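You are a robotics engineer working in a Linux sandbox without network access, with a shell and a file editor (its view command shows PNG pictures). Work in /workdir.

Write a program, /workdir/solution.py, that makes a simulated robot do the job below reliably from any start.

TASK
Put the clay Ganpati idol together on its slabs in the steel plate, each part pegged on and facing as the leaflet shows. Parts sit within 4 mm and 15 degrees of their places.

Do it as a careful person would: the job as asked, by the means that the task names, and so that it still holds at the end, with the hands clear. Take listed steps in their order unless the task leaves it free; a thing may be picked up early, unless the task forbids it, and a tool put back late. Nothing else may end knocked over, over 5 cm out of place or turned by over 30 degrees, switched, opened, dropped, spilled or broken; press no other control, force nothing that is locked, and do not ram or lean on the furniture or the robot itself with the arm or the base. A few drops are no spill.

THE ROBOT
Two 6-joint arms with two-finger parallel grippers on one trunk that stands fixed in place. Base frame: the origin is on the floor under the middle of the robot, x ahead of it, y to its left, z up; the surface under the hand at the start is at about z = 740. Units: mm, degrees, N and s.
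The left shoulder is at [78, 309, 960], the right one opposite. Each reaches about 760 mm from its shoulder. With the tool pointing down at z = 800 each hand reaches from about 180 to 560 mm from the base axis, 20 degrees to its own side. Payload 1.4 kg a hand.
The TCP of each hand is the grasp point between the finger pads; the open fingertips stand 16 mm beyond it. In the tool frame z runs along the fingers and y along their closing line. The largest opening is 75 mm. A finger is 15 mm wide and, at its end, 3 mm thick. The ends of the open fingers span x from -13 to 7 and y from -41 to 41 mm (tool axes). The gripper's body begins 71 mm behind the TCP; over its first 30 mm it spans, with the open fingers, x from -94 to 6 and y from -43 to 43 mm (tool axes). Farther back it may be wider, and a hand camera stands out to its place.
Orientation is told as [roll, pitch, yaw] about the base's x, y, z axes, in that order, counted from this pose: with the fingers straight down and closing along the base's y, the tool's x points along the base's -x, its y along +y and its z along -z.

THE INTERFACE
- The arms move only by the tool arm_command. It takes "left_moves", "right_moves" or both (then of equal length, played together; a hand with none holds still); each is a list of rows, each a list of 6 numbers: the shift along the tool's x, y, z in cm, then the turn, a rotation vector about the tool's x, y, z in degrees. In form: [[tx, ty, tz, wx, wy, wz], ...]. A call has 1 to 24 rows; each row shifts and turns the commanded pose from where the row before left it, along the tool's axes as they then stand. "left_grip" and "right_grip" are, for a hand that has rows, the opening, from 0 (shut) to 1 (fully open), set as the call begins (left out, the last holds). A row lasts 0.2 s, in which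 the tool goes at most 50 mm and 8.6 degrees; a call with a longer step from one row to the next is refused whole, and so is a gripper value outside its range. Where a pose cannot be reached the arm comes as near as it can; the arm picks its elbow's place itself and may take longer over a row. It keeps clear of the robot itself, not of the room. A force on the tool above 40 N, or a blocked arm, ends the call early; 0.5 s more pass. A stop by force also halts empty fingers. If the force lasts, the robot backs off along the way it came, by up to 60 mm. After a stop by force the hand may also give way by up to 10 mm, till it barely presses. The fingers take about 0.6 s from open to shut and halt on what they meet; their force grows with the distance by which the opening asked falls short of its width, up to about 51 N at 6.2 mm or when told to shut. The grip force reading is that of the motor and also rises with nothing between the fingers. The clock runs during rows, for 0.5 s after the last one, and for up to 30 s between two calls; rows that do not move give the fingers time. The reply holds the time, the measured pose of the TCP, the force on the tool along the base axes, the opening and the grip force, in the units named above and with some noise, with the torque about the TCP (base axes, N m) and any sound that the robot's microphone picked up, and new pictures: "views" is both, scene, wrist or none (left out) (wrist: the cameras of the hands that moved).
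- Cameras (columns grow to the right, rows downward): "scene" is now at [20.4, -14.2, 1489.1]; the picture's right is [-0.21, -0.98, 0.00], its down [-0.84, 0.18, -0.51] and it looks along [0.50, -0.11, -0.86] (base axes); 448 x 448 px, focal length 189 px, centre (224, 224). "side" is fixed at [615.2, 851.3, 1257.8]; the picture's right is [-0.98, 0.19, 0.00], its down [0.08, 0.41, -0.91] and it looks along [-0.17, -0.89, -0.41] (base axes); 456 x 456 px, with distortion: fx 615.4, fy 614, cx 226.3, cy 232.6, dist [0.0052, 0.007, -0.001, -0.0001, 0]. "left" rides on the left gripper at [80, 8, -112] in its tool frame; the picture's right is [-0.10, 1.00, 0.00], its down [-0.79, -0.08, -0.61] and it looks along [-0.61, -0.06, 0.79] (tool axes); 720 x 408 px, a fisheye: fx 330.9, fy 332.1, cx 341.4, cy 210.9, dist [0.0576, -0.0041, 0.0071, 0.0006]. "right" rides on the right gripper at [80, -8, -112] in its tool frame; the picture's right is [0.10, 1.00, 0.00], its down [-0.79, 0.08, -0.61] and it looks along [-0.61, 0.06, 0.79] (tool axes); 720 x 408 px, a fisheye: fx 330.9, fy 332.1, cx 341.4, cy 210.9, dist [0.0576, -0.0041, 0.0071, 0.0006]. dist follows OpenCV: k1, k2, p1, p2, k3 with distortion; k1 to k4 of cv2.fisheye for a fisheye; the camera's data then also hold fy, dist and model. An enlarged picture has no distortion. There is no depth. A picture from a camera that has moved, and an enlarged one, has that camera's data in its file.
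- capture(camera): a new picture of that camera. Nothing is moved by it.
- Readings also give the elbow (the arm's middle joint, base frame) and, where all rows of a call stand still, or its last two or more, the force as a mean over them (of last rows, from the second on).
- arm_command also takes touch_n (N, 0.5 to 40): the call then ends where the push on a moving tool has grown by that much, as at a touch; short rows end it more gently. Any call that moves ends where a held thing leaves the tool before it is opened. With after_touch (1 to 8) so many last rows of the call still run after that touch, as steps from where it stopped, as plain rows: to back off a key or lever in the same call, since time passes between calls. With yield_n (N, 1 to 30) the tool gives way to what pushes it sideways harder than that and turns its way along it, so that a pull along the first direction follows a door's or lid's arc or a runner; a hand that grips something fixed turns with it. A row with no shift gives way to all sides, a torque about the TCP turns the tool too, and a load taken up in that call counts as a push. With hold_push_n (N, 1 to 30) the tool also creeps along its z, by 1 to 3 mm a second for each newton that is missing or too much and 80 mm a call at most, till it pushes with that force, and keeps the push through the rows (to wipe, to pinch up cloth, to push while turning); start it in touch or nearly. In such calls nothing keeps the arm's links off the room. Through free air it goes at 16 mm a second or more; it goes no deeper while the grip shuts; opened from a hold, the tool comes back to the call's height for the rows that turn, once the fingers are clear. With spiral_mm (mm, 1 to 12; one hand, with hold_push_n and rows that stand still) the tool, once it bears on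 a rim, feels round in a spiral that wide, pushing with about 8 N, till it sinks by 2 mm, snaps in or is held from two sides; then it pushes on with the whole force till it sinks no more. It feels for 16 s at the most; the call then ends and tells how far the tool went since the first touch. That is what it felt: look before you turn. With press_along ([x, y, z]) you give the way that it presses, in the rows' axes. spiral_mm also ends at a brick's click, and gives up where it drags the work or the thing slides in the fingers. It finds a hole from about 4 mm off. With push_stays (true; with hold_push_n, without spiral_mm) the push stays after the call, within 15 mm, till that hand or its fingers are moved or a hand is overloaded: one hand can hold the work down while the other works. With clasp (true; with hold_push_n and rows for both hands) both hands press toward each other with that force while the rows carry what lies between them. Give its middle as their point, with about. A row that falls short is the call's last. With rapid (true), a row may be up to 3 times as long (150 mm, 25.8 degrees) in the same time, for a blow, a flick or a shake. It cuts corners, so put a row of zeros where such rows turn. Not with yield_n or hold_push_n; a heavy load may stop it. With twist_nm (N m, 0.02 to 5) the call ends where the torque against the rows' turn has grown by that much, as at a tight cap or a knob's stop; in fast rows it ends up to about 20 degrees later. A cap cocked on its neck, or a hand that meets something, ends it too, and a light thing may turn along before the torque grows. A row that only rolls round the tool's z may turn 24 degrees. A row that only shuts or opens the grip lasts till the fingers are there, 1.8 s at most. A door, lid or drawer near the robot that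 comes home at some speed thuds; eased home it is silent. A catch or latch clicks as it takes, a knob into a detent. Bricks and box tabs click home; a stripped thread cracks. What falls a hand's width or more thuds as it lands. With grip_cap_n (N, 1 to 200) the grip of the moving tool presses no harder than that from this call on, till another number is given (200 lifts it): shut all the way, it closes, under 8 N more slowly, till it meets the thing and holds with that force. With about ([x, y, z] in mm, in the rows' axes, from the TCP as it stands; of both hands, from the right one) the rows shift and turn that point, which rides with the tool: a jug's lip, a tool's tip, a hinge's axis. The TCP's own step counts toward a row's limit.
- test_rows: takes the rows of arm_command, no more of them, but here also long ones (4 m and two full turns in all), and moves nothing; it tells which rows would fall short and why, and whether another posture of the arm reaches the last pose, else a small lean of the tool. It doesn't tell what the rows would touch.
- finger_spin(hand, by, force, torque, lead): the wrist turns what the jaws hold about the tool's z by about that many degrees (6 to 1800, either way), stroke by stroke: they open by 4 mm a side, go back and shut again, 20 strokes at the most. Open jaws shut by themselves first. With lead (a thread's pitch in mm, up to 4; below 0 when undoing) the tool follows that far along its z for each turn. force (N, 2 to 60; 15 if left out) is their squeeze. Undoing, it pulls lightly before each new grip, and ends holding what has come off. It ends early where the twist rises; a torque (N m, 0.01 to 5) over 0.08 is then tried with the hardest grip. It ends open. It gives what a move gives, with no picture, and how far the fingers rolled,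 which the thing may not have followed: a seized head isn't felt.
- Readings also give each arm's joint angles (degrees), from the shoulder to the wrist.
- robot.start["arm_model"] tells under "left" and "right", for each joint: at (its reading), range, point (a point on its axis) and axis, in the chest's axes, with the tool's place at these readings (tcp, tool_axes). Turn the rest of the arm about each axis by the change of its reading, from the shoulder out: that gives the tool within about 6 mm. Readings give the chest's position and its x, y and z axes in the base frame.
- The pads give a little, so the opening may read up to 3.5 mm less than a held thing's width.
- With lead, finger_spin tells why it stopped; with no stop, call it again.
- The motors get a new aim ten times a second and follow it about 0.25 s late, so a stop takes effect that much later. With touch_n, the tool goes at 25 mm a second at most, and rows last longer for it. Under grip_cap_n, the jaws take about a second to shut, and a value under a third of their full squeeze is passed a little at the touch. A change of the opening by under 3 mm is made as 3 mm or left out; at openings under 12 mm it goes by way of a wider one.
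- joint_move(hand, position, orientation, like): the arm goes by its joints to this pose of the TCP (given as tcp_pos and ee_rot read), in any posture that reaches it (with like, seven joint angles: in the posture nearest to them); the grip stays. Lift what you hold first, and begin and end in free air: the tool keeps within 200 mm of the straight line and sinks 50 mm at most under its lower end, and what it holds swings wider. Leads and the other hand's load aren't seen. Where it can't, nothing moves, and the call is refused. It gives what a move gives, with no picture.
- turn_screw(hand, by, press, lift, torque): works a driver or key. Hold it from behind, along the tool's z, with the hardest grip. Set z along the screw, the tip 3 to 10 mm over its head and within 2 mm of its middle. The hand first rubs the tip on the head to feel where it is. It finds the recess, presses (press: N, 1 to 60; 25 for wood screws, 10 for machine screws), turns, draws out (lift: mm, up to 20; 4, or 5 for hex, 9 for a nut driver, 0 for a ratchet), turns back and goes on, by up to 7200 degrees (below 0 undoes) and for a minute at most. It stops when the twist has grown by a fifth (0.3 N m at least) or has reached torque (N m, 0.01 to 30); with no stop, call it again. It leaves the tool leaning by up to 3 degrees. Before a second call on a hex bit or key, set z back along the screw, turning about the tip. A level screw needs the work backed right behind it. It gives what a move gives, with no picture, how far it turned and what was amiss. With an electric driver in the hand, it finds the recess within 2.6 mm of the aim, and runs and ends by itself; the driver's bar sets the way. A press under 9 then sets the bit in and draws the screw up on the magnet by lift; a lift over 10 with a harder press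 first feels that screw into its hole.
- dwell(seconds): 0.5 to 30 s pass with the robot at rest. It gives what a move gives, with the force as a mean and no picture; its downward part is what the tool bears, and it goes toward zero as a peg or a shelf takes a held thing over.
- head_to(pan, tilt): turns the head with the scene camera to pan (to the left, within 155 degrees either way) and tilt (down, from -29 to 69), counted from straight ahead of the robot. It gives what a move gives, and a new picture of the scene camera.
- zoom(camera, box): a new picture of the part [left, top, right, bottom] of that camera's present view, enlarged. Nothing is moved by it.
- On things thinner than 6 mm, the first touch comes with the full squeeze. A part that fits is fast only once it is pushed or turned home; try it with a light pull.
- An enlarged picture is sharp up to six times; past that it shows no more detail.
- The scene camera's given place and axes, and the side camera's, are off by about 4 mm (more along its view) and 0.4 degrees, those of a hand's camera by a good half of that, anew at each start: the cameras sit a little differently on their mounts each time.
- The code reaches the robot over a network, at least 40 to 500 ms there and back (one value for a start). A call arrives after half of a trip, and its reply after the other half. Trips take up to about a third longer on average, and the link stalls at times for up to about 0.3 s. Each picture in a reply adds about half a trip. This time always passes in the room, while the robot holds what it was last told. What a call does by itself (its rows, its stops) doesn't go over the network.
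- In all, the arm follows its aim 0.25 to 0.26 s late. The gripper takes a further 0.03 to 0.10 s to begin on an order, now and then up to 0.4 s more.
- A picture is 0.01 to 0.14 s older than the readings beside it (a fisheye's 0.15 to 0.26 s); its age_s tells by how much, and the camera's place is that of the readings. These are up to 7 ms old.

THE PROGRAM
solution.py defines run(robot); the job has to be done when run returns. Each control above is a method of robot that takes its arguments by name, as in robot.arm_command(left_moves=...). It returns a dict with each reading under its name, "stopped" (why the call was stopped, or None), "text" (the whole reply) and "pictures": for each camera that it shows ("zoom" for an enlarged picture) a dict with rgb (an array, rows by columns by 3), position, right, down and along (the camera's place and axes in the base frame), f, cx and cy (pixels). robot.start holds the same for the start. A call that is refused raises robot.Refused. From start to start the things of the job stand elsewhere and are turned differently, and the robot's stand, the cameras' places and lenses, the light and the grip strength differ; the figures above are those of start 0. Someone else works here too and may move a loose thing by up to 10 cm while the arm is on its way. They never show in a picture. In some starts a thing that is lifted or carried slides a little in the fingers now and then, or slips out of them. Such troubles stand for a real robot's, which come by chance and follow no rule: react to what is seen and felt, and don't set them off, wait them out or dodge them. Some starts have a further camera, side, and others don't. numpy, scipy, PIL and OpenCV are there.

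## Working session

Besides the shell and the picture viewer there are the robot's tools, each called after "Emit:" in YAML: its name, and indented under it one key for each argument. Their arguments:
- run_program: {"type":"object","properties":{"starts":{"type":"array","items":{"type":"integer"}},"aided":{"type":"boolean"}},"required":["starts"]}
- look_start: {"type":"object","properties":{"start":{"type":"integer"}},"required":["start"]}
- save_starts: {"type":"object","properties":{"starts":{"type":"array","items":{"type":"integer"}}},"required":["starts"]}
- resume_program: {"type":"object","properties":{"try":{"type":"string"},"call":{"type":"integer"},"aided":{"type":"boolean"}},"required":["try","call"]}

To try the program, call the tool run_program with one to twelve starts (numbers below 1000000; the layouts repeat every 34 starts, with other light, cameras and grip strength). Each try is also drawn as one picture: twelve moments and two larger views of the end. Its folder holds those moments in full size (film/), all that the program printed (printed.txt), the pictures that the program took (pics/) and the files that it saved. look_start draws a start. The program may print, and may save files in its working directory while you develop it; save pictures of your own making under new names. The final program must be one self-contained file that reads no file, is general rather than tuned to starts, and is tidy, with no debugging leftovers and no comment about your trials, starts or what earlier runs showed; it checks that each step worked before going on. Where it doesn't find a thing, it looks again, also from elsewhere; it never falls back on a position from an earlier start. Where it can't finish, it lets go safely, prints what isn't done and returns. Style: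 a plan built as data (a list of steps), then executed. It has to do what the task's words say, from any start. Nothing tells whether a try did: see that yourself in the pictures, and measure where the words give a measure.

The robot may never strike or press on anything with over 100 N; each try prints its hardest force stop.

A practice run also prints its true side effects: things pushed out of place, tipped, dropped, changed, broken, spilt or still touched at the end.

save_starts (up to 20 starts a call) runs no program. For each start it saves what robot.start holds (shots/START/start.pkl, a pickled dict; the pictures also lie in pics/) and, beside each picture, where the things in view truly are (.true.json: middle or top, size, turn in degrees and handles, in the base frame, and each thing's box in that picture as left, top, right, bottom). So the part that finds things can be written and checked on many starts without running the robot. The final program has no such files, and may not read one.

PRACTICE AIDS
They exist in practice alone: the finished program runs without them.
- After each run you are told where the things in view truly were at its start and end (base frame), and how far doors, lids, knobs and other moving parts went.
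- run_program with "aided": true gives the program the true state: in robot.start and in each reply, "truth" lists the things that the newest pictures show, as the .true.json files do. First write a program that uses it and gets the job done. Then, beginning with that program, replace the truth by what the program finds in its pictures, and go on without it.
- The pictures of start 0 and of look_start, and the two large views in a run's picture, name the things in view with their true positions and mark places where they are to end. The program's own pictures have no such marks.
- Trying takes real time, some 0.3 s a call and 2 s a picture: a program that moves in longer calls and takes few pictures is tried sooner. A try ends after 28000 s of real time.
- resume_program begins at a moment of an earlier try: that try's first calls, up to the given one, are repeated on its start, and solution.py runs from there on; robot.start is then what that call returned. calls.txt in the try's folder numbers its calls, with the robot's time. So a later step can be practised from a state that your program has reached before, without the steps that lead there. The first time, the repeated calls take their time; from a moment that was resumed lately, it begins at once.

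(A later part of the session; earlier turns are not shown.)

```bash
cd /workdir && cat src/72_looking.py src/43_parts.py
```

```text
# ======================================================================== finding out where things are

NEIGHBOURHOOD = 95.0


def is_gone(share, length):
    """Whether so little of an outline is borne out that the thing can't be there."""
    return share < 0.3 and length > 40


class Scout:
    """Keeps the room up to date with the cameras."""

    def __init__(self, rig):
        self.rig, self.robot, self.scene_error, self.inspected = rig, rig.robot, np.eye(4), []

    @property
    def room(self):
        return self.rig.room

    def overview(self, pan=-10, tilt=58):
        """The table as the scene camera shows it with the empty arms out of the way."""
        for arm in self.rig.arms:
            self.rig.step_aside(arm)
        whole = View.of(self.robot.head_to(pan=pan, tilt=tilt)['pictures']['scene'])
        uv = whole.project([(x, y, TABLE) for x in range(180, 860, 20) for y in range(-760, 560, 20)])
        tiles, side = [], 75
        for top in np.arange(uv[:, 1].min(), uv[:, 1].max() - 12, 62):
            u = uv[(uv[:, 1] >= top) & (uv[:, 1] < top + side), 0]
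            for left in np.linspace(u.min(), u.max() - side, int(np.ceil((np.ptp(u) - side) / 64)) + 1):
                corner = np.clip([left, top], 0, len(whole.rgb) - side).astype(int)
                reply = self.robot.zoom(camera='scene', box=[*corner.tolist(), *(corner + side).tolist()])
                tiles.append(View.of(reply['pictures']['zoom']))
        plan = mosaic(tiles, whole, (150, -800), (930, 620))
        plan.T = self.scene_error @ plan.T
        return plan

    def locate_slabs(self):
        """An overview that shows the slabs, and their pose."""
        for pan, tilt in ((-10, 58), (-22, 52), (2, 62)):
            plan = self.overview(pan, tilt)
            base = find_base(plan)
            if base is not None:
                error = pose(p=(base[:3, 3] - plan.eye) * (TABLE - base[2, 3]) / (base[2, 3] - plan.eye[2]))
                return plan, base, error
        raise Trouble('the slabs are not to be seen')

    def survey(self):
        """Finds the slabs, the furniture and the parts roughly, from above."""
        plan, base, error = self.locate_slabs()
        self.scene_error, plan.T, base = error @ self.scene_error, error @ plan.T, error @ base
        self.rig.room, self.rig.doubt = Room(base, *find_furniture(plan, base)), 18
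        self.guess(plan, False)

    def guess(self, plan, in_plate):
        """Puts what an overview shows in the place of earlier guesses, as far as it explains the clay there."""
        def shows(piece, known):
            region = silhouette(piece, plan)
            return not region.any() or unexplained(plan, known)[region].mean() > 0.3

        room, earlier = self.room, self.room.loose
        room.loose = [piece for piece in earlier if piece.sure and shows(piece, [])]
        room.loose += recognise(plan, self.missing(), room.pieces(), room.levels,
                                lambda at: room.on_table(at) and (in_plate or not room.in_plate(at)))
        room.loose += [piece for piece in earlier if piece not in room.loose and shows(piece, room.pieces())]
        keep('plan', plan, room)  # dev

    def missing(self):
        """The kinds of the parts that are neither seated, nor held, nor surely found."""
        kinds = [step.kind for step in PLAN if step.name not in self.room.seated]
        for piece in [arm.load for arm in self.rig.arms if arm.load] + [piece for piece in self.room.loose if piece.sure]:
            if piece.kind in kinds:
                kinds.remove(piece.kind)
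        return kinds

    def calibrate(self):
        """Learns the arms' errors from the pegs of the bare slabs, seen in many postures."""
        rig, base, sightings = self.rig, self.room.base, []
        for arm in rig.arms:
            visited, seen = [arm.q], 0
            while seen < 10 and len(visited) < 20:
                rig.visit(arm, rig.vantages(arm, apply(base, BASE_PEGS), (200, 400), (25, 88),
                                            lambda ways, q: -cdist(q, visited).min(1) / 20))
                visited.append(arm.q)
                view = arm.look(base[:3, 3] + 25 * Z, 130)
                match = match_base_pegs(view, base, 50)
                if match:
                    sightings.append(Sighting(view, arm.posture, *match))
                    seen += 1
            rig.step_aside(arm)
        models = {arm.hand: arm.model for arm in rig.arms}
        misses = calibrate(sightings, models, base)[1] if sightings else []
        sightings = [sighting for sighting, miss in zip(sightings, misses) if miss < 2.5]
        if min(sum(sighting.view.hand == hand for sighting in sightings) for hand in HANDS) < 5:
            raise Trouble('the pegs on the slabs do not show well enough')
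        found, misses = calibrate(sightings, models, base)
        log('calibrated', misses, (found - base)[:3, 3])  # dev
        self.room.move(found @ inv(base))
        self.scene_error, rig.doubt = found @ inv(base) @ self.scene_error, 0

    def take_vantage(self, arm, centre, pieces, earlier, ranges=(220, 340), elevations=(20, 85)):
        """Brings a camera to see a place or the pieces there from another side than earlier pictures did."""
        def dislike(ways, _):
            return 8 * np.maximum(ways @ sides.T - 0.4, 0).max(1, initial=0) + 3 * (ways[:, 2] - 0.75) ** 2

        sides = np.reshape([unit(view.eye - centre) for view in earlier], (-1, 3))
        points = centre + 15 * np.r_[bearing(np.arange(0, 360, 90), 0), [Z]]
        if norm((arm.other.tool[:3, 3] - centre)[:2]) < 260:
            self.rig.step_aside(arm.other)
        self.rig.visit(arm, self.rig.vantages(arm, points, ranges, elevations, dislike, pieces))

    def inspect(self, centre, pieces=()):
        """Looks at a place closely and brings the loose parts there up to date; gives those, and the pictures."""
        def near(at, radius=0.0):
            return (norm((at - centre)[:2]) < NEIGHBOURHOOD + 0.3 * radius and room.on_table(at)
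                    and all(view.shows(view.project(at), 0.5 * radius * view.scale(at)) for view in views))

        arm = min((arm for arm in self.rig.arms if not arm.load), key=lambda arm: norm(centre - SHOULDER[arm.hand]))
        room, views = self.room, []
        for _ in range(2):
            self.take_vantage(arm, centre, pieces, views)
            views.append(arm.look(centre, 135))
        if room.in_plate(centre):
            self.fit_idol([view.facing(centre, 135, 2) for view in views], centre, 8)
        expected = [piece for piece in room.loose if piece in pieces or near(piece.centre, piece.radius)]
        found = [piece for piece in sorted(expected, key=lambda piece: -piece.share) if self.confirm(piece, views)]
        unseated = [step.kind for step in PLAN if step.name not in room.seated]
        for view in views:
            for piece in recognise(view.facing(centre, 135, 1.6), unseated, room.pieces(), room.levels, near):
                expected.append(piece)
                room.loose.append(piece)
                if self.confirm(piece, views):
                    found.append(piece)
                    alike = [other for other in room.loose if other.sure and other.kind is piece.kind]
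                    for other in alike if len(alike) > unseated.count(piece.kind) else []:
                        other.sure = other in found
        for piece in expected:
            if piece not in found and not self.is_bare(piece, views):
                room.loose.append(piece)
        self.inspected.append(centre)
        return found, views

    def is_bare(self, piece, views):
        """Whether pictures show a piece's place, and no clay there but that of other parts."""
        known, clay = self.room.pieces(), []
        for view in close_ups(piece, views):
            points, normals = piece.rim(view.eye, [*known, *view.hidden_by], 2, view)
            if len(points):
                clay += list(sample(unexplained(view, known), view.project(points - 3 * normals)[None])[0])
        under_others = any(other.distance(piece.centre[None])[0] < 5 for other in known)
        return np.mean(clay) < 0.2 if len(clay) > piece.radius else under_others

    def confirm(self, piece, views):
        """Makes sure of a loose piece from close pictures, or strikes it off."""
        known = self.room.pieces(piece)
        seen = tested([piece], close_ups(piece, views), known)[0] if piece.sure else piece
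        if not piece.sure or seen.share < piece.share - 0.12:
            seen = identify(piece, views, known, self.room.levels)
        log('seen', piece.kind.shape.__name__, piece.sure, round(seen.share, 2), seen.centre - piece.centre)  # dev
        keep('confirm', seen, views, known)  # dev
        piece.sure = seen.share > 0.62
        if piece.sure:
            piece.T, piece.share = seen.T, seen.share
        else:
            self.room.loose.remove(piece)
        return piece.sure

    def find(self, kind, seat):
        """The loose part of a kind that lies nearest to a seat, as close pictures have just shown it, and those."""
        looked = []
        for search in (list, self.look_over, lambda: self.unseen_places(looked[:1])):
            places, before = search(), len(looked)
            while True:
                likely = sorted((piece for piece in self.room.loose if piece.kind is kind
                                 and all(norm(piece.centre - centre) > 25 for centre in looked[before:])),
                                key=lambda piece: norm(piece.centre - seat) - 300 * piece.sure)[:1]
                if not likely and not places:
                    break
                centre = likely[0].centre if likely else places.pop(0)
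                looked += [centre] * len(likely)
                with contextlib.suppress(OutOfReach):
                    found, views = self.inspect(centre, likely)
                    for piece in found:
                        if piece.kind is kind and (piece in likely or norm(piece.centre - centre) < 25):
                            return piece, views
        raise Lost('it is nowhere to be seen')

    def look_over(self):
        """Renews the guesses from a new overview; gives their places."""
        self.guess(self.overview(), True)
        return [piece.centre for piece in sorted(self.room.loose, key=lambda piece: piece.share) if not piece.sure]

    def unseen_places(self, last_seen):
        """Places all over the table: first those round where a part was last seen, or else on the boards."""
        room = self.room
        places = np.array([(room.base[0, 3] + ahead, y, BOARD)
                           for ahead in range(-190, 280, 115) for y in range(-690, 500, 115)])
        places = places[room.on_table(places)]
        if last_seen:
            return list(places[np.argsort(norm(places - last_seen[0]))])
        ranks = np.min([np.maximum(board.distance(places), 0) for board in room.levels], 0)
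        ranks += 300 * room.in_plate(places) + 300 * (cdist(places, [*self.inspected, Z]).min(1) < 50)
        return list(places[np.argsort(ranks)])

    def fit_idol(self, views, pivot, reach, doubted=(), holder=None):
        """Fits the seated parts and a holder's load to pictures, in the first one's reckoning; gives their shares."""
        room, idol = self.room, loosely(np.eye(4), pivot, (0.4, 0.4, 0.7), reach / 3)
        things = {}
        for name, piece in room.seated.items():
            play = (0, 0) if name == 'slabs' else ((2, 2, 6), 1.2) if name in doubted else ((0.8, 0.8, 2), 0.4)
            things[name] = piece.solid, (*idol, *loosely(piece.T, apply(piece.T, piece.kind.hole), *play))
        if holder:
            things['load'] = holder.load.solid, (holder.tool, *loosely(holder.load.T, (0, 0, 4), (2, 4, 2), (2, 1, 2)))
        shots = [Shot(view, () if view is views[0] else loosely(view.T, pivot, 0.4, reach / 2), things, room.loose)
                 for view in views]
        for shot in shots if reach > 4 else []:
            slide([shot], shot.camera[1] if shot is not shots[0] else idol[1], reach)
        fit(shots, (3, 2.5, 2, 1.3, 0.9, 0.9))
        log('fitted', 'idol', idol[1].x, 'cam', *(shot.camera[1].x[3:] for shot in shots[1:]),  # dev
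            *((name, things[name][1][-2].x) for name in (['load'] if holder else [*doubted][-1:])))  # dev
        keep('observe', shots)  # dev
        for name, piece in room.seated.items():
            piece.T = end_of(things[name][1])
        if holder:
            holder.load.T = inv(holder.tool) @ end_of(things['load'][1])
        return {name: agreement(shots, name) for name in things}

    def review(self, doubted, may_have_moved=True):
        """Looks at the idol from several sides; gives the shares of its parts."""
        room = self.room
        centre, views = apply(room.base, (0, 0, 60)), []
        for arm in self.rig.arms:
            for _ in range(0 if arm.load else 3 if arm.other.load else 2):
                self.take_vantage(arm, centre, list(room.seated.values()), views, (260, 380), (12, 60))
                views.append(arm.look(centre, 135, 2))
        shares = self.fit_idol(views, centre, 8, doubted)
        if may_have_moved and shares['slabs'][0] < 0.35:
            _, base, error = self.locate_slabs()
            room.move_idol(error @ base)
            return self.review(doubted, False)
        room.level()
        return shares
# ======================================================================== the kinds of parts, and their places

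@dataclass(frozen=True)
class Kind:
    """A shape within two corners, the place where it takes its peg, and the turns about z that leave it alike."""
    shape: object
    low: tuple
    high: tuple
    hole: tuple
    alike: int = 1
    way_in: tuple = (0, 0, -1)

    def solid(self):
        return Solid(self.shape, self.low, self.high, float(np.clip(norm(np.subtract(self.high, self.low)) / 140, 0.6, 1.3)))


ROUND = 24
SLABS = Kind(slabs, (-101, -91, 0), (101, 81, 40), (0, 0, 0))
BOLSTER = Kind(bolster, (-26, -13, -11), (26, 13, 12), (0, 0, -9.7), 2)
BELLY = Kind(belly, (-28, -28, -28), (28, 28, 28), (0, 0, -27.8), ROUND)
RIGHT_LEG = Kind(right_leg, (-34, -35, -17), (34, 35, 18), (-14.6, -13, -15.8))
LEFT_LEG = Kind(left_leg, (-34, -35, -17), (34, 35, 18), (14.6, -13, -15.8))
CHEST = Kind(chest, (-41, -23, -21), (41, 22, 22), (0, -0.5, -20.5))
BLESSING_ARM = Kind(blessing_arm, (-13, -32, -24), (12, 32, 25), (1.2, -2.8, -23))
OPEN_ARM = Kind(open_arm, (-10, -44, -24), (15, 41, 25), (1.35, 5, -23))
HEAD = Kind(head, (-23, -27, -27), (23, 27, 27), (0, 2.1, -26.5))
TRUNK = Kind(trunk, (-10, -26, -51), (28, 16, 12), (0, 0, 0), way_in=tuple(bearing(90, -20)))
EAR = Kind(ear, (-22, -8, -22), (23, 8, 23), (-13.6, 0, -22.7))
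CROWN = Kind(crown, (-22, -22, -22), (22, 22, 22), (0, 0, -21.5), ROUND)
MOUSE = Kind(mouse, (-21, -11, -10), (22, 11, 12), (2.3, 0.6, -9.2))
MODAK = Kind(modak, (-10, -10, -11), (10, 10, 11), (0, 0, -11.8), ROUND)
HALO = Kind(halo, (-53, -8, -79), (53, 8, 80), (0, 0, -79))
FINGER = Kind(finger, (-95, 0, -63), (8, 23, 17), (0, 0, 0))
WRIST = Kind(wrist, (-96, -45, -190), (106, 45, -60), (0, 0, 0))


@dataclass(frozen=True)
class Step:
    """A part goes on a peg of another: the peg's foot in that one's axes, its length, and the part's turn on it."""
    name: str
    kind: Kind
    on: str
    peg: tuple
    length: float
    yaw: float = 0.0


PLAN = [
    Step('right bolster', BOLSTER, 'slabs', (-56.4, 43.7, 27.0), 11.0),
    Step('left bolster', BOLSTER, 'slabs', (56.4, 43.7, 27.0), 11.0),
    Step('belly', BELLY, 'slabs', (0, 10.4, 27.0), 11.4),
    Step('right leg', RIGHT_LEG, 'slabs', (-52.4, -25.9, 27.0), 11.6),
    Step('left leg', LEFT_LEG, 'slabs', (52.4, -25.9, 27.0), 11.6),
    Step('mouse', MOUSE, 'slabs', (40.4, -72.3, 14.8), 8.6),
    Step('chest', CHEST, 'belly', (0, 0, 15.0), 12.5),
    Step('blessing arm', BLESSING_ARM, 'right leg', (-14.2, -0.1, 7.1), 10.0),
    Step('open-handed arm', OPEN_ARM, 'left leg', (14.2, -0.1, 7.1), 10.0),
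    Step('head', HEAD, 'chest', (0, -0.5, 8.9), 12.4),
    Step('trunk', TRUNK, 'head', (0, -19.4, -10.9), 15.5),
    Step('right ear', EAR, 'chest', (-32.2, 1.5, 8.9), 12.4, 180),
    Step('left ear', EAR, 'chest', (32.2, 1.5, 8.9), 12.4),
    Step('crown', CROWN, 'head', (0, 2.1, 15.0), 11.0),
    Step('modak', MODAK, 'open-handed arm', (1.5, -30.7, -15.2), 10.0),
    Step('halo', HALO, 'slabs', (0, 53.7, 27.0), 11.3),
]
STEPS = {step.name: step for step in PLAN}
```

```bash
cd /workdir && cat src/52_room.py src/46_fit.py
```

```text
# ======================================================================== keeping clear of things

ROOMY = 16.0
EFFORT = np.array([1.2, 1.2, 1, 0.6, 0.5, 0.3])
UPPER_ARM = np.linspace([0, 0, 60, 50], [0, 0, 264, 50], 5)
FOREARM = np.linspace([20, 0, 50, 45], [245, 0, 60, 45], 6)
WRIST_MOTORS = np.array([[-44, 0, -215, 42], [-95, 0, -195, 45.0]])
TABLE_TOP = Box.standing((600, 0), (1200, 3000), 0, TABLE)
WALL = Box(pose(p=(500, -950, 1000)), np.array([1000, 200, 1000]))


def robot_body(p):
    """What the robot keeps its hands out of: its trunk, its shoulders and its head."""
    p = mirror(p, Y)
    return union(block(p, (0, 0, 551), (163, 430, 302)), limb(p, (60, 300, 700, 50), (60, 300, 900, 50)),
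                 block(p, (0, 0, 1200), (110, 150, 400)))


@dataclass(eq=False)
class Balls:
    """An obstacle made of balls (x, y, z, radius)."""
    balls: np.ndarray

    def __post_init__(self):
        self.centre = self.balls[:, :3].mean(0)
        self.radius = (norm(self.balls[:, :3] - self.centre) + self.balls[:, 3]).max()

    def distance(self, points):
        return (cdist(points, self.balls[:, :3]) - self.balls[:, 3]).min(1)


class Padded:
    """An obstacle with a margin round it."""

    def __init__(self, thing, margin):
        self.thing, self.margin, self.centre, self.radius = thing, margin, thing.centre, thing.radius + margin

    def distance(self, points):
        return self.thing.distance(points) - self.margin


def thinned(points, count):
    return points[np.random.default_rng(0).permutation(len(points))[:count]]


@functools.cache
def balls_round(solid, slack, growth=0.0):
    """A few balls that cover a solid. They stand out by slack, and by more with the distance from its origin."""
    cells = thinned(np.argwhere(solid.grid < -0.4), 60000)
    centres, depth = solid.low + cells * solid.step, -solid.grid[tuple(cells.T)]
    ridge = depth > ndimage.maximum_filter(-solid.grid, 3)[tuple(cells.T)] - 0.7 * solid.step
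    balls = thinned(np.c_[centres, depth + slack + growth * norm(centres)][ridge], 2000)
    skin = thinned(solid.points, 6000)
    covers = np.array([norm(skin - ball[:3]) < ball[3] for ball in balls])
    gains, left, chosen = covers.sum(1), np.ones(len(skin), bool), []
    while gains.max() > 2:
        chosen.append(gains.argmax())
        gains -= covers[:, left & covers[chosen[-1]]].sum(1)
        left &= ~covers[chosen[-1]]
    return balls[chosen]


def carried(T, balls):
    centres = balls[..., :3] @ np.swapaxes(T[..., :3, :3], -1, -2) + T[..., None, :3, 3]
    return np.concatenate([centres, np.broadcast_to(balls[..., 3:], (*centres.shape[:-1], 1))], -1)


def finger_balls(gap, fine=True):
    """The fingers in the tool's axes, for one opening or for many."""
    finger = balls_round(FINGER.solid, 0.4 if fine else 5, 0.05) + np.multiply.outer(gap, [[0, 0.5, 0, 0]])
    return np.concatenate([finger, finger * [1, -1, 1, 1]], -2)


def wrist_balls(fine=True):
    return np.r_[balls_round(WRIST.solid, 3 if fine else 10), WRIST_MOTORS]


def link_balls(links):
    return np.concatenate([carried(links[1], UPPER_ARM), carried(links[2], FOREARM)], -2)


def hand_bodies(tool, gap):
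    finger = pose(p=(0, gap / 2, 0))
    return [Body(WRIST.solid, tool), Body(FINGER.solid, tool @ finger),
            Body(FINGER.solid, tool @ np.diag([1.0, -1, 1, 1]) @ finger)]


def clearance(obstacles, balls, most=ROOMY):
    """The least gap between obstacles and each set of balls (..., n, 4), up to a most."""
    centres, radii = np.ascontiguousarray(balls[..., :3]).reshape(-1, 3), balls[..., 3].ravel()
    gaps = np.full(len(radii), float(most))
    low, high = (centres - radii[:, None]).min(0, initial=1e4), (centres + radii[:, None]).max(0, initial=-1e4)
    for obstacle in obstacles:
        if norm(np.clip(obstacle.centre, low, high) - obstacle.centre) < obstacle.radius + most:
            near = np.flatnonzero(norm(centres - obstacle.centre) - radii < obstacle.radius + most)
            gaps[near] = np.minimum(gaps[near], obstacle.distance(centres[near]) - radii[near])
    return gaps.reshape(balls.shape[:-1]).min(-1)


class Room:
    """What is known of the things on the table."""

    def __init__(self, base, boards, furniture):
        self.boards, self.furniture, self.loose, self.seated = boards, furniture, [], {'slabs': Piece(SLABS, base)}

    @property
    def base(self):
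        return self.seated['slabs'].T

    @property
    def levels(self):
        """What a part may lie on."""
        return self.boards + [Box(self.base @ pose(p=(0, y, 0)), np.array(half))
                              for y, half in ((-5, (98, 83, 15)), (7.4, (83, 58, 27)))]

    @property
    def rim(self):
        """The steel plate's rim."""
        return Balls(carried(self.base, np.c_[141 * bearing(np.arange(0, 360, 4), 0) + 7 * Z, np.full(90, 10)]))

    def pieces(self, *without):
        return [piece for piece in (*self.seated.values(), *self.loose) if piece not in without]

    def obstacles(self, *without):
        """The ground counts as a little lower than it is, since a fingertip may touch it."""
        ground = [Box(shifted(box.T, -1.5 * Z), box.half) for box in (TABLE_TOP, *self.boards)]
        return [WALL, self.rim, *ground, *self.furniture,
                *(piece if piece.sure or piece.radius > 35 else Balls(np.array([[*piece.centre, piece.radius + 2]]))
                  for piece in self.pieces(*without))]

    def on_table(self, points):
        """Whether a part may lie at points."""
        ahead = points[..., 0] - self.base[0, 3]
        return (ahead > -240) & (ahead < 360) & (abs(points[..., 1] + 100) < 680) & (self.furniture[-1].distance(points) > -10)

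    def in_plate(self, points, margin=0.0):
        return norm((points - self.base[:3, 3])[..., :2]) < 150 + margin

    def move(self, by):
        for thing in (*self.boards, *self.furniture, *self.pieces()):
            thing.T = by @ thing.T

    def move_idol(self, base):
        by = base @ inv(self.base)
        for piece in self.seated.values():
            piece.T = by @ piece.T

    def level(self):
        """Sets the idol back onto the table; an arm's reckoning has it a little off."""
        self.move_idol(pose(frame(Z, self.base[:3, 0]), (*self.base[:2, 3], TABLE)))

    def seat(self, step):
        """Where a part belongs: on its peg as that stands, square to the slabs unless its own peg is square."""
        bearer = self.seated[step.on].T if step.on in self.seated else self.seat(STEPS[step.on])
        axes = (bearer if step.kind is TRUNK else self.base)[:3, :3] @ rot(Z, step.yaw)
        return pose(axes, apply(bearer, step.peg) - axes @ step.kind.hole)

    def place(self, step):
        """Where the leaflet has a part, counted from the slabs."""
        bearer = self.place(STEPS[step.on]) if step.on in STEPS else self.base
        axes = self.base[:3, :3] @ rot(Z, step.yaw)
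        return pose(axes, apply(bearer, step.peg) - axes @ step.kind.hole)

    def astray(self, step, piece):
        """By how many mm a part, or what it is to bear, is off the step's place, and by how many degrees."""
        place = self.place(step)
        turns = alike_poses(step.kind, piece.T, 2)
        T = turns[norm(rotvec((turns @ inv(place))[:, :3, :3])).argmin()]
        points = np.array([step.kind.solid.centre, *(other.peg + other.kind.solid.centre * (other.kind is TRUNK)
                                                     for other in PLAN if other.on == step.name)])
        turned = angle(T[:3, 2], place[:3, 2]) if step.kind.alike == ROUND else norm(rotvec((T @ inv(place))[:3, :3]))
        return norm(apply(T, points) - apply(place, points)).max(), turned

    def resting(self, piece):
        """A loose part's pose on what it lies on; an arm's reckoning has it a little above or below."""
        T = set_down(piece.kind, piece.T, self.levels)
        return T if norm((T - piece.T)[:3, 3]) < 9 else piece.T

    def way_out(self, piece):
        """The way in which to lift a loose part: up, unless it hangs on its peg."""
        for step in PLAN:
            seat, hole = self.seat(step), piece.kind.hole
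            if step.kind is piece.kind and norm(apply(piece.T, hole) - apply(seat, hole)) < step.length:
                return -seat[:3, :3] @ step.kind.way_in
        return Z

    def free_spots(self, piece, keep_off):
        """Level places on the table or a board with room for a part and a hand, well spread."""
        grid = np.stack(np.meshgrid(np.arange(-150, 100, 12) + self.base[0, 3], np.arange(-600, 400, 12), TABLE), -1)
        spots, radius = grid.reshape(-1, 3), min(piece.radius, 45)
        levels = level_at(self.boards, spots[:, None] + (radius + 6) * bearing(np.arange(0, 360, 45), 0))
        spots = np.c_[spots[:, :2], levels[:, 0]][np.ptp(levels, axis=1) == 0]
        spots = spots[~self.in_plate(spots, 10 + radius)]
        probes = np.c_[spots + 10 * Z, np.full(len(spots), radius)][:, None]
        gaps = clearance([*self.furniture, *self.pieces(piece), *keep_off], probes, 45) - abs(spots[:, 1] + 50) / 100
        chosen = []
        while len(chosen) < 14 and gaps.max(initial=0) > 12:
            chosen.append(spots[gaps.argmax()])
            gaps[norm(spots - chosen[-1]) < 60] = 0
        return np.reshape(chosen, (-1, 3))


def joint_line(a, b):
    return np.linspace(a, b, int(norm((b - a) * EFFORT) / 1.6) + 2)[1:]


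def find_path(start, goal, free, hints, tries=250):
    """The corners of a way through free joint angles, found by two trees that grow toward each other."""
    def grow(tree, target):
        branch = min(tree, key=lambda branch: norm(branch[-1] - target))
        line = joint_line(branch[-1], target)
        reached = np.argmin(np.r_[free(line), False])
        if reached == len(line) or reached > 4:
            tree.append([*branch, line[-1] if reached == len(line) else line[reached - 3]])
        return reached == len(line)

    trees = [[[start]], [[goal]]]
    if grow(trees[0], goal):
        return [start, goal]
    for tree, targets in zip(trees, hints):
        for target in targets:
            grow(tree, target)
    for k in range(tries):
        mine, other = trees[k % 2], trees[1 - k % 2]
        if k > 1:
            grow(mine, np.clip(start + RANDOM.random() * (goal - start) + RANDOM.normal(0, 12 + k / 5, 6), *LIMITS.T))
        if grow(other, mine[-1][-1]):
            corners = trees[0][-1] + trees[1][-1][-2::-1]
            path = [start]
            while len(corners) > 1:
                corners = corners[next(n for n in range(len(corners) - 1, 0, -1)
                                       if n == 1 or free(joint_line(corners[0], corners[n])).all()):]
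                path.append(corners[0])
            return path
    return None
# ======================================================================== fitting solids to pictures

class Play:
    """An unknown small motion in a chain of poses: turns (degrees) and shifts (mm), each with its spread."""

    def __init__(self, turns, shifts):
        self.spread = np.r_[np.broadcast_to(turns, 3), np.broadcast_to(shifts, 3)] + 1e-3
        self.x = np.zeros(6)


def loosely(T, pivot, turns, shifts):
    """The chain of a pose that has play about a point."""
    return pose(p=pivot), Play(turns, shifts), shifted(T, -np.asarray(pivot))


def resolve(chain):
    """The pose at a chain's end, and its plays with their frames."""
    T, plays = np.eye(4), []
    for link in chain:
        if isinstance(link, Play):
            plays.append((link, T @ pose(p=link.x[3:])))
            link = nudge(link.x)
        T = T @ link
    return T, plays


def end_of(chain):
    return resolve(chain)[0]


class Shot:
    """A picture, the chain that moves its camera, things to fit (name: solid, chain) and bodies that only hide them."""

    def __init__(self, view, camera, things, blockers=()):
        self.maps, self.picture = view.maps, view
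        self.camera, self.things, self.blockers = camera or (view.T,), things, [*blockers, *view.hidden_by]
        self.rims, self.matches = {}, {}

    @property
    def view(self):
        return self.picture.at(end_of(self.camera))

    def trace(self, spacing):
        """Finds the things' outlines that should show, in their own axes."""
        view, self.rims = self.view, {}
        bodies = {name: Body(solid, end_of(chain)) for name, (solid, chain) in self.things.items()}
        for name, body in bodies.items():
            if view.shows(view.project(body.centre), -1.3 * body.solid.radius * view.scale(body.centre)):
                points, normals = body.rim(view.eye, [*bodies.values(), *self.blockers], spacing, view)
                if len(points) > 3:
                    self.rims[name] = apply(inv(body.T), points), normals @ body.T[:3, :3]

    def traced(self, name):
        """A thing's outline as it stands now: points, normals, their pixels, and the normals in pixels."""
        view, T = self.view, end_of(self.things[name][1])
        points, normals = apply(T, self.rims[name][0]), self.rims[name][1] @ T[:3, :3].T
        uv = view.project(points)
        return points, normals, uv, view.project(points + normals) - uv


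def fit(shots, reaches=(3, 2, 1.3, 0.9), spacing=1.2):
    """Moves all plays till the outlines lie on the pictures' edges, which are sought within each reach in turn.

    Each outline may also swell a little, so that the look of a thing's size says little about its distance."""
    chains = [chain for shot in shots for chain in (shot.camera, *(chain for _, chain in shot.things.values()))]
    plays = list(dict.fromkeys(link for chain in chains for link in chain if isinstance(link, Play)))
    columns = {play: slice(6 * k, 6 * k + 6) for k, play in enumerate(plays)}
    outlines = [(shot, name) for shot in shots for name in shot.things]
    swelling = {outline: 6 * len(plays) + k for k, outline in enumerate(outlines)}
    stiffness = np.r_[np.concatenate([play.spread for play in plays]), np.full(len(outlines), 0.2)] ** -2
    for k, reach in enumerate(reaches):
        slopes, misses, weights = [np.zeros((0, len(stiffness)))], [[]], [[]]
        for shot in shots:
            if k % 2 == 0:
                shot.trace(spacing)
            shot.matches = {}
            for name in shot.rims:
                points, normals, uv, across = shot.traced(name)
                miss, strength = nearest_edges(shot.picture, uv, across, reach)
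                slope = np.zeros((len(points), len(stiffness)))
                slope[:, swelling[shot, name]] = 1
                for sign, chain in ((1, shot.things[name][1]), (-1, shot.camera)):
                    for play, F in resolve(chain)[1]:
                        lever = np.radians(np.cross(points - F[:3, 3], normals))
                        slope[:, columns[play]] += sign * np.c_[lever @ F[:3, :3], normals @ F[:3, :3]]
                agrees = np.minimum(2 * strength, 1) * np.exp(-(miss / 0.9) ** 4)
                shot.matches[name] = spacing * np.array([agrees.sum(), len(points)])
                slopes.append(slope)
                misses.append(miss)
                weights.append(strength * spacing / (1 + spacing * strength.sum() / 250))
        J, miss, weight = map(np.concatenate, (slopes, misses, weights))
        x, step = np.concatenate([*(play.x for play in plays), np.zeros(len(outlines))]), np.zeros(len(stiffness))
        for scale in np.array([0.8, 0.5, 0.35]) * reach:
            weighted = J.T * (weight / 4 / (scale ** 2 + (miss - J @ step) ** 2))
            step = np.linalg.solve(weighted @ J + np.diag(stiffness), weighted @ miss - stiffness * x)
        for play in plays:
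            play.x = play.x + step[columns[play]]


def agreement(shots, name):
    """The share of a thing's outline that the pictures bear out, and the length of outline that they should show."""
    found, length = sum((shot.matches.get(name, 0) for shot in shots), np.zeros(2))
    return found / max(length, 1), length


def slide(shots, play, reach):
    """Tries shifts of a play up to reach (mm along each axis) and keeps the one that suits the pictures best."""
    fine = max(np.max(reach) / 6, 1.0)
    shifts = np.stack(np.meshgrid(*(fine * np.arange(-n, n + 1) for n in np.rint(np.broadcast_to(reach, 3) / fine))), -1)
    shifts = shifts.reshape(-1, 3)
    worth = -3 * norm(shifts / np.maximum(reach, 1)) ** 2
    for shot in shots:
        shot.trace(3.0)
        blurred = None
        for name in shot.rims:
            moved = [F for link, F in resolve(shot.things[name][1])[1] if link is play]
            seen_from = [F for link, F in resolve(shot.camera)[1] if link is play]
            if len(moved) != len(seen_from):
                points, _, _, across = shot.traced(name)
                if blurred is None:
                    blur = 0.55 * fine * norm(across).mean()
                    blurred = np.sqrt(cv2.GaussianBlur(shot.picture.edges, (0, 0), blur) * np.hypot(1, blur / 1.5))
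                by = shifts @ (moved[0] if moved else -seen_from[0])[:3, :3].T
                worth += 3 * np.einsum('ijk,jk->i', sample(blurred, shot.view.project(points + by[:, None])),
                                       facings(across))
    play.x[3:] += shifts[worth.argmax()]


# ======================================================================== searching a picture for a solid

CELLS = 13


@functools.cache
def silhouettes(solid):
    """A solid seen from all sides: its axes in the camera's, and its outline's points, normals, length and area."""
    sides = np.arange(190) + 0.5
    axes, points, normals, lengths, areas = [], [], [], [], []
    spacing = solid.radius / 16
    for way in bearing(137.508 * sides, np.degrees(np.arcsin(2 * sides / len(sides) - 1))):
        R = frame(way, Z)
        rim, facing = solid.rim(solid.centre - 500 * way, spacing)
        rim = (rim - solid.centre) @ R
        rim = rim[:, :2] * 500 / (500 + rim[:, 2:])
        chosen = np.linspace(0, len(rim) - 1, 40).astype(int)
        axes.append(R.T)
        points.append(rim[chosen])
        normals.append((facing[chosen] @ R)[:, :2])
        lengths.append(len(rim) * spacing)
        areas.append(len(np.unique(np.rint(solid.points @ R[:, :2] / 1.2) @ [1, 1009])) * 1.44)
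    rolls = rot(Z, np.arange(0, 360, 15))
    flat = np.swapaxes(rolls[:, None, :2, :2], -1, -2)
    return ((rolls[:, None] @ axes).reshape(-1, 3, 3), np.float32(points @ flat).reshape(-1, 40, 2),
            np.float32(normals @ flat).reshape(-1, 40, 2), np.tile(lengths, len(rolls)), np.tile(areas, len(rolls)))


def likenesses(solid, view, scale, region, areas):
    """How well the solid's outlines of an area within two bounds suit a region: worth, axes and best pixel of each."""
    axes, points, normals, lengths, area = silhouettes(solid)
    wanted = (area > areas[0]) & (area < areas[1])
    if not wanted.any():
        return np.zeros(0), axes[:0], np.zeros((0, 2))
    cell, side = solid.radius / CELLS, 2 * CELLS + 3
    size = tuple(np.rint(np.array(region.shape[::-1]) / scale / cell).astype(int))
    near = cv2.dilate(np.uint8(region), None, iterations=int(2 * scale) + 1)
    edges = cv2.resize(view.edges * near[..., None], size, interpolation=cv2.INTER_AREA)
    edges = np.sqrt(np.minimum(cv2.GaussianBlur(edges, (0, 0), 0.7) * cell * scale * 0.8, 1))
    inside = cv2.resize(np.float32(region), size, interpolation=cv2.INTER_AREA)
    fill = cv2.GaussianBlur(inside, (0, 0), CELLS / 2, borderType=cv2.BORDER_CONSTANT)
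    rows, columns = np.nonzero(fill > 0.72 * fill.max())
    windows = np.lib.stride_tricks.sliding_window_view(np.pad(edges, [(CELLS + 1,) * 2] * 2 + [(0, 0)]), (side,) * 2, (0, 1))
    u, v = np.moveaxis(np.rint(points[wanted] / cell).astype(int) + CELLS + 1, -1, 0)
    channel = np.where(normals[wanted] > 0, [0, 1], [2, 3])
    probes = sparse.csr_matrix((abs(normals[wanted]).ravel(), (channel * side ** 2 + (v * side + u)[..., None]).ravel(),
                                80 * np.arange(len(u) + 1)), (len(u), 4 * side ** 2))
    answers = probes @ np.ascontiguousarray(windows[rows, columns].reshape(len(rows), -1).T) / 40
    best = answers.argmax(1)
    return ((answers.max(1) - 0.3) * lengths[wanted], view.T[:3, :3] @ axes[wanted],
            (np.c_[columns[best], rows[best]] + 0.5) * region.shape[::-1] / size)
```

```bash
cd /workdir && cat dev/say.sh; cat dev/devrun.py; cat mk.py; cat dev/off.py; grep -n "TROUBLE\|STATE" runs/020_start49/say.txt | tail -32 | cut -c1-120
```

```text
#!/bin/bash
# say.sh run first last : lines of say.txt between two call numbers, without the fit details
awk -v a=$2 -v b=$3 '$1+0>=a && $1+0<=b' /workdir/runs/$1/say.txt | sed 's/np.float64(\([-0-9.inf]*\))/\1/g' | grep -v "${4:-fitted}" | cut -c1-150
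"""Development wrapper: logs calls, keeps pictures of the fits, saves and restores the job's state."""
import sys,os,pickle,time,traceback; sys.path.insert(0,'/workdir/dev')
import numpy as np, cv2
np.set_printoptions(precision=1,suppress=True,linewidth=220)
def kname(L,solid):
    for n in 'SLABS BOLSTER BELLY RIGHT_LEG LEFT_LEG CHEST BLESSING_ARM OPEN_ARM HEAD TRUNK EAR CROWN MOUSE MODAK HALO FINGER WRIST'.split():
        if getattr(L,n).__dict__.get('solid') is solid: return n
def pv(L,v): return dict(jpg=cv2.imencode('.jpg',v.rgb,[cv2.IMWRITE_JPEG_QUALITY,96,cv2.IMWRITE_JPEG_SAMPLING_FACTOR,cv2.IMWRITE_JPEG_SAMPLING_FACTOR_444])[1],T=v.T,f=v.f,c=v.c,hand=v.hand,hidden=[(kname(L,b.solid),b.T) for b in v.hidden_by])
def pp(L,p): return p and (kname(L,p.solid),p.T,p.share,p.sure)
def up(L,t):
    if t is None: return None
    p=L.Piece(getattr(L,t[0]),t[1],t[2]); p.sure=t[3]; return p
def dump(L,job):
    r=job.room
    return dict(boards=[(b.T,b.half) for b in r.boards],furniture=[(b.T,b.half) for b in r.furniture],loose=[pp(L,p) for p in r.loose],seated={n:pp(L,p) for n,p in r.seated.items()},
        planner=job.planner and (job.planner.step.name,job.planner.lying,[]),arms=[dict(errors=a.model.errors,mount=a.model.nominal_mount,lens=(a.lens.f,a.lens.c,a.lens.fisheye),aim=a.aim,known=a.aim_known,load=pp(L,a.load),barred=a.barred,motors=a.motors,gap=a.gap) for a in job.rig.arms],
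        scene_error=job.scout.scene_error,inspected=list(job.scout.inspected))
def restore(L,job,d):
    r=L.Room(np.eye(4),[L.Box(*b) for b in d['boards']],[L.Box(*b) for b in d['furniture']]); r.loose=[up(L,t) for t in d['loose']]; r.seated={n:up(L,t) for n,t in d['seated'].items()}; job.rig.room=r
    for a,s in zip(job.rig.arms,d['arms']):
        a.model.nominal_mount=s['mount']; a.model.set(s['errors']); a.lens=L.View(np.zeros((408,720,3),np.uint8),np.eye(4),*s['lens']); a.aim,a.aim_known,a.load,a.barred,a.motors,a.gap=s['aim'],s['known'],up(L,s['load']),s['barred'],s['motors'],s['gap']
    if job.holder: job.holder.load.sure=True
    if job.holder and d.get('planner'): n,T,c=d['planner']; job.planner=L.Planner(job.rig.arms,r,L.STEPS[n],L.Piece(job.holder.load.kind,T),[])
    if any(b.half[0]==13 for b in r.furniture) or not any(b.half[0]==11 for b in r.furniture): r.furniture=[L.post_on(b) for b in r.boards if b.centre[1]>r.base[1,3]]+[b for b in r.furniture if b.half[0]!=13]
    r.furniture=[L.Box(L.shifted(b.T,-23*L.Z),b.half-[8,8,0]) if abs(b.T[2,3]-695)<6 else b for b in r.furniture]
    job.scout.scene_error,job.scout.inspected=d['scene_error'],d['inspected']
class Rec:
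    def __init__(s,robot,L):
        s.r=robot; s.L=L; s.start=robot.start; s.Refused=robot.Refused; s.n=0; s.troubles=0; s.cap=1e9; s.last=robot.start; s.f=open('log.pkl','ab'); s.rec('start',{},robot.start); L.DEV.say=s.say; L.DEV.keep=s.keep
    def put(s,e): pickle.dump(e,s.f); s.f.flush()
    def rec(s,name,args,r):
        e={k:v for k,v in r.items() if k!='pictures' and (k!='text' or r.get('stopped') or name=='test_rows' or 'sound' in v or 'reach' in v)}; e.update(_name=name,_args=args,_n=s.n,pictures={k:{**p,'rgb':None} for k,p in r.get('pictures',{}).items()}); s.put(e)
    def say(s,*a):
        s.troubles+=a[0]=='TROUBLE'
        with open('say.txt','a') as f: print(s.n,'t%.0f'%s.last.get('t',0),*(round(float(x),2) if isinstance(x,float) else x for x in a),file=f)
    def keep(s,what,*a):
        L=s.L; e=dict(_name=what,_n=s.n,t=s.last.get('t'))
        if what=='creep': e.update(v=a)
        elif what=='state': e.update(state=dump(L,a[0]),step=a[1].name); s.say('STATE',a[1].name,'cpu %.0f'%time.process_time())
        elif what=='plan': e.update(view=pv(L,a[0]),loose=[pp(L,p) for p in a[1].loose])
        elif what=='confirm': e.update(shots=[dict(view=pv(L,v),things={'p':pp(L,a[0])[:2]},blockers=[(kname(L,b.solid),b.T) for b in a[2]],matches={}) for v in L.close_ups(a[0],a[1])],share=a[0].share)
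        else: e.update(shots=[dict(view=pv(L,sh.view),T0=sh.picture.T,things={(n if isinstance(n,str) else 'p'):(kname(L,so),L.end_of(ch)) for n,(so,ch) in sh.things.items()},
             blockers=[(kname(L,b.solid),b.T) for b in sh.blockers if b not in sh.picture.hidden_by],matches={(n if isinstance(n,str) else 'p'):m for n,m in sh.matches.items()}) for sh in a[0]])
        s.put(e)
    def __getattr__(s,name):
        def f(**a):
            if s.last.get('t',0)>s.cap or os.path.exists('/workdir/KILL'): s.say('CAP'); raise SystemExit
            try: r=getattr(s.r,name)(**a)
            except s.Refused as e: s.say('REFUSED',name,str(e)[:200]); raise
            s.n+=1
            if 't' in r and 'left_tcp_pos' in r: s.last=r
            if r.get('stopped'): s.say('STOPPED',r['stopped'][:160])
            s.rec(name,a,r); return r
        return f
def main(robot,L,steps=99,state=None,cap=4300,troubles=9):
    r=Rec(robot,L)
    try:
        if state:
            folder,n=state; E=[]
            with open(folder+'/log.pkl','rb') as f:
                while not (E and E[-1]['_name']=='state' and E[-1]['_n']>=n): E.append(pickle.load(f))
            r.start={**robot.start,'pictures':pickle.load(open('/workdir/shots/0/start.pkl','rb'))['pictures']}
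            L.Job.prepare=lambda job:restore(L,job,E[-1]['state']) or True
        go=L.Job.advance
        def limited(job,step):
            if len(job.room.seated)>steps or os.path.exists('/workdir/STOP') or r.troubles>=troubles: raise SystemExit
            go(job,step)
        L.Job.advance=limited; r.cap=r.start.get('t',0)+cap
        L.run(r)
    except SystemExit: pass
    except Exception: r.say(traceback.format_exc()); print(traceback.format_exc()[-600:])
    r.say('END cpu %.0f'%time.process_time())
"""python mk.py [steps] [folder call]: builds a development solution.py with a frozen copy of the library."""
import sys,os,shutil,time
os.system('python /workdir/build.py'); name='lib_%d'%(time.time()%1e6); os.makedirs('/workdir/dev/frozen',exist_ok=True); shutil.copy('/workdir/dev/lib.py',f'/workdir/dev/frozen/{name}.py')
steps=int(sys.argv[1]) if len(sys.argv)>1 else 99; state=('/workdir/'+sys.argv[2],int(sys.argv[3])) if len(sys.argv)>3 else None
open('/workdir/solution.py','w').write(f"import sys; sys.path[:0]=['/workdir/dev','/workdir/dev/frozen']\nimport {name} as L, devrun\ndef run(robot): devrun.main(robot,L,{steps},{state})\n")
"""Offline: job_at(run, call) restores the job as it stood at the last STATE before a call."""
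import sys; sys.path.insert(0,'/workdir/dev')
from data import *
import lib, devrun
class Fake:
    Refused=RuntimeError
    def __init__(s): s.start=pickle.load(open('/workdir/shots/0/start.pkl','rb'))
def job_at(run,n):
    last=None
    with open('/workdir/runs/%s/log.pkl'%run,'rb') as f:
        while True:
            try: e=pickle.load(f)
            except Exception: break
            if e['_n']>n: break
            if e['_name']=='state': last=e
    job=Job(Fake()); devrun.restore(lib,job,last['state']); return job,STEPS[last['step']]
lib.DEV.say=lambda *a:print(*a); lib.DEV.keep=lambda *a:None
227:1107 t1578 STATE head cpu 214
231:1129 t1613 STATE head cpu 216
239:1169 t1671 STATE head cpu 225
251:1211 t1729 STATE trunk cpu 229
261:1250 t1800 STATE trunk cpu 247
265:1278 t1843 STATE trunk cpu 248
273:1313 t1900 STATE trunk cpu 263
285:1363 t1963 STATE right ear cpu 267
293:1401 t2023 TROUBLE right ear the fingers met something on their way
294:1403 t2025 STATE right ear cpu 280
303:1441 t2086 TROUBLE right ear the fingers did not close on it as they should
304:1443 t2088 STATE right ear cpu 293
314:1477 t2142 STATE right ear cpu 305
322:1530 t2215 STATE right ear cpu 309
334:1582 t2286 STATE left ear cpu 321
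343:1621 t2349 STATE left ear cpu 334
346:1633 t2367 TROUBLE left ear it has slid in the fingers
348:1635 t2369 STATE left ear cpu 335
351:1666 t2414 STATE left ear cpu 340
357:1678 t2434 TROUBLE left ear there is no way to take it
358:1680 t2448 STATE left ear cpu 352
364:1689 t2458 TROUBLE left ear there is no way to take it
365:1691 t2473 STATE left ear cpu 365
382:1767 t2593 STATE left ear cpu 400
387:1796 t2634 TROUBLE left ear the fingers met something on their way
388:1798 t2636 STATE left ear cpu 402
396:1839 t2692 STATE left ear cpu 405
431:1976 t2892 TROUBLE left ear it does not go onto its peg
432:1978 t2893 STATE left ear cpu 419
435:1998 t2921 STATE left ear cpu 426
474:2160 t3156 TROUBLE left ear unseated False
475:2160 t3156 STATE crown cpu 446
```

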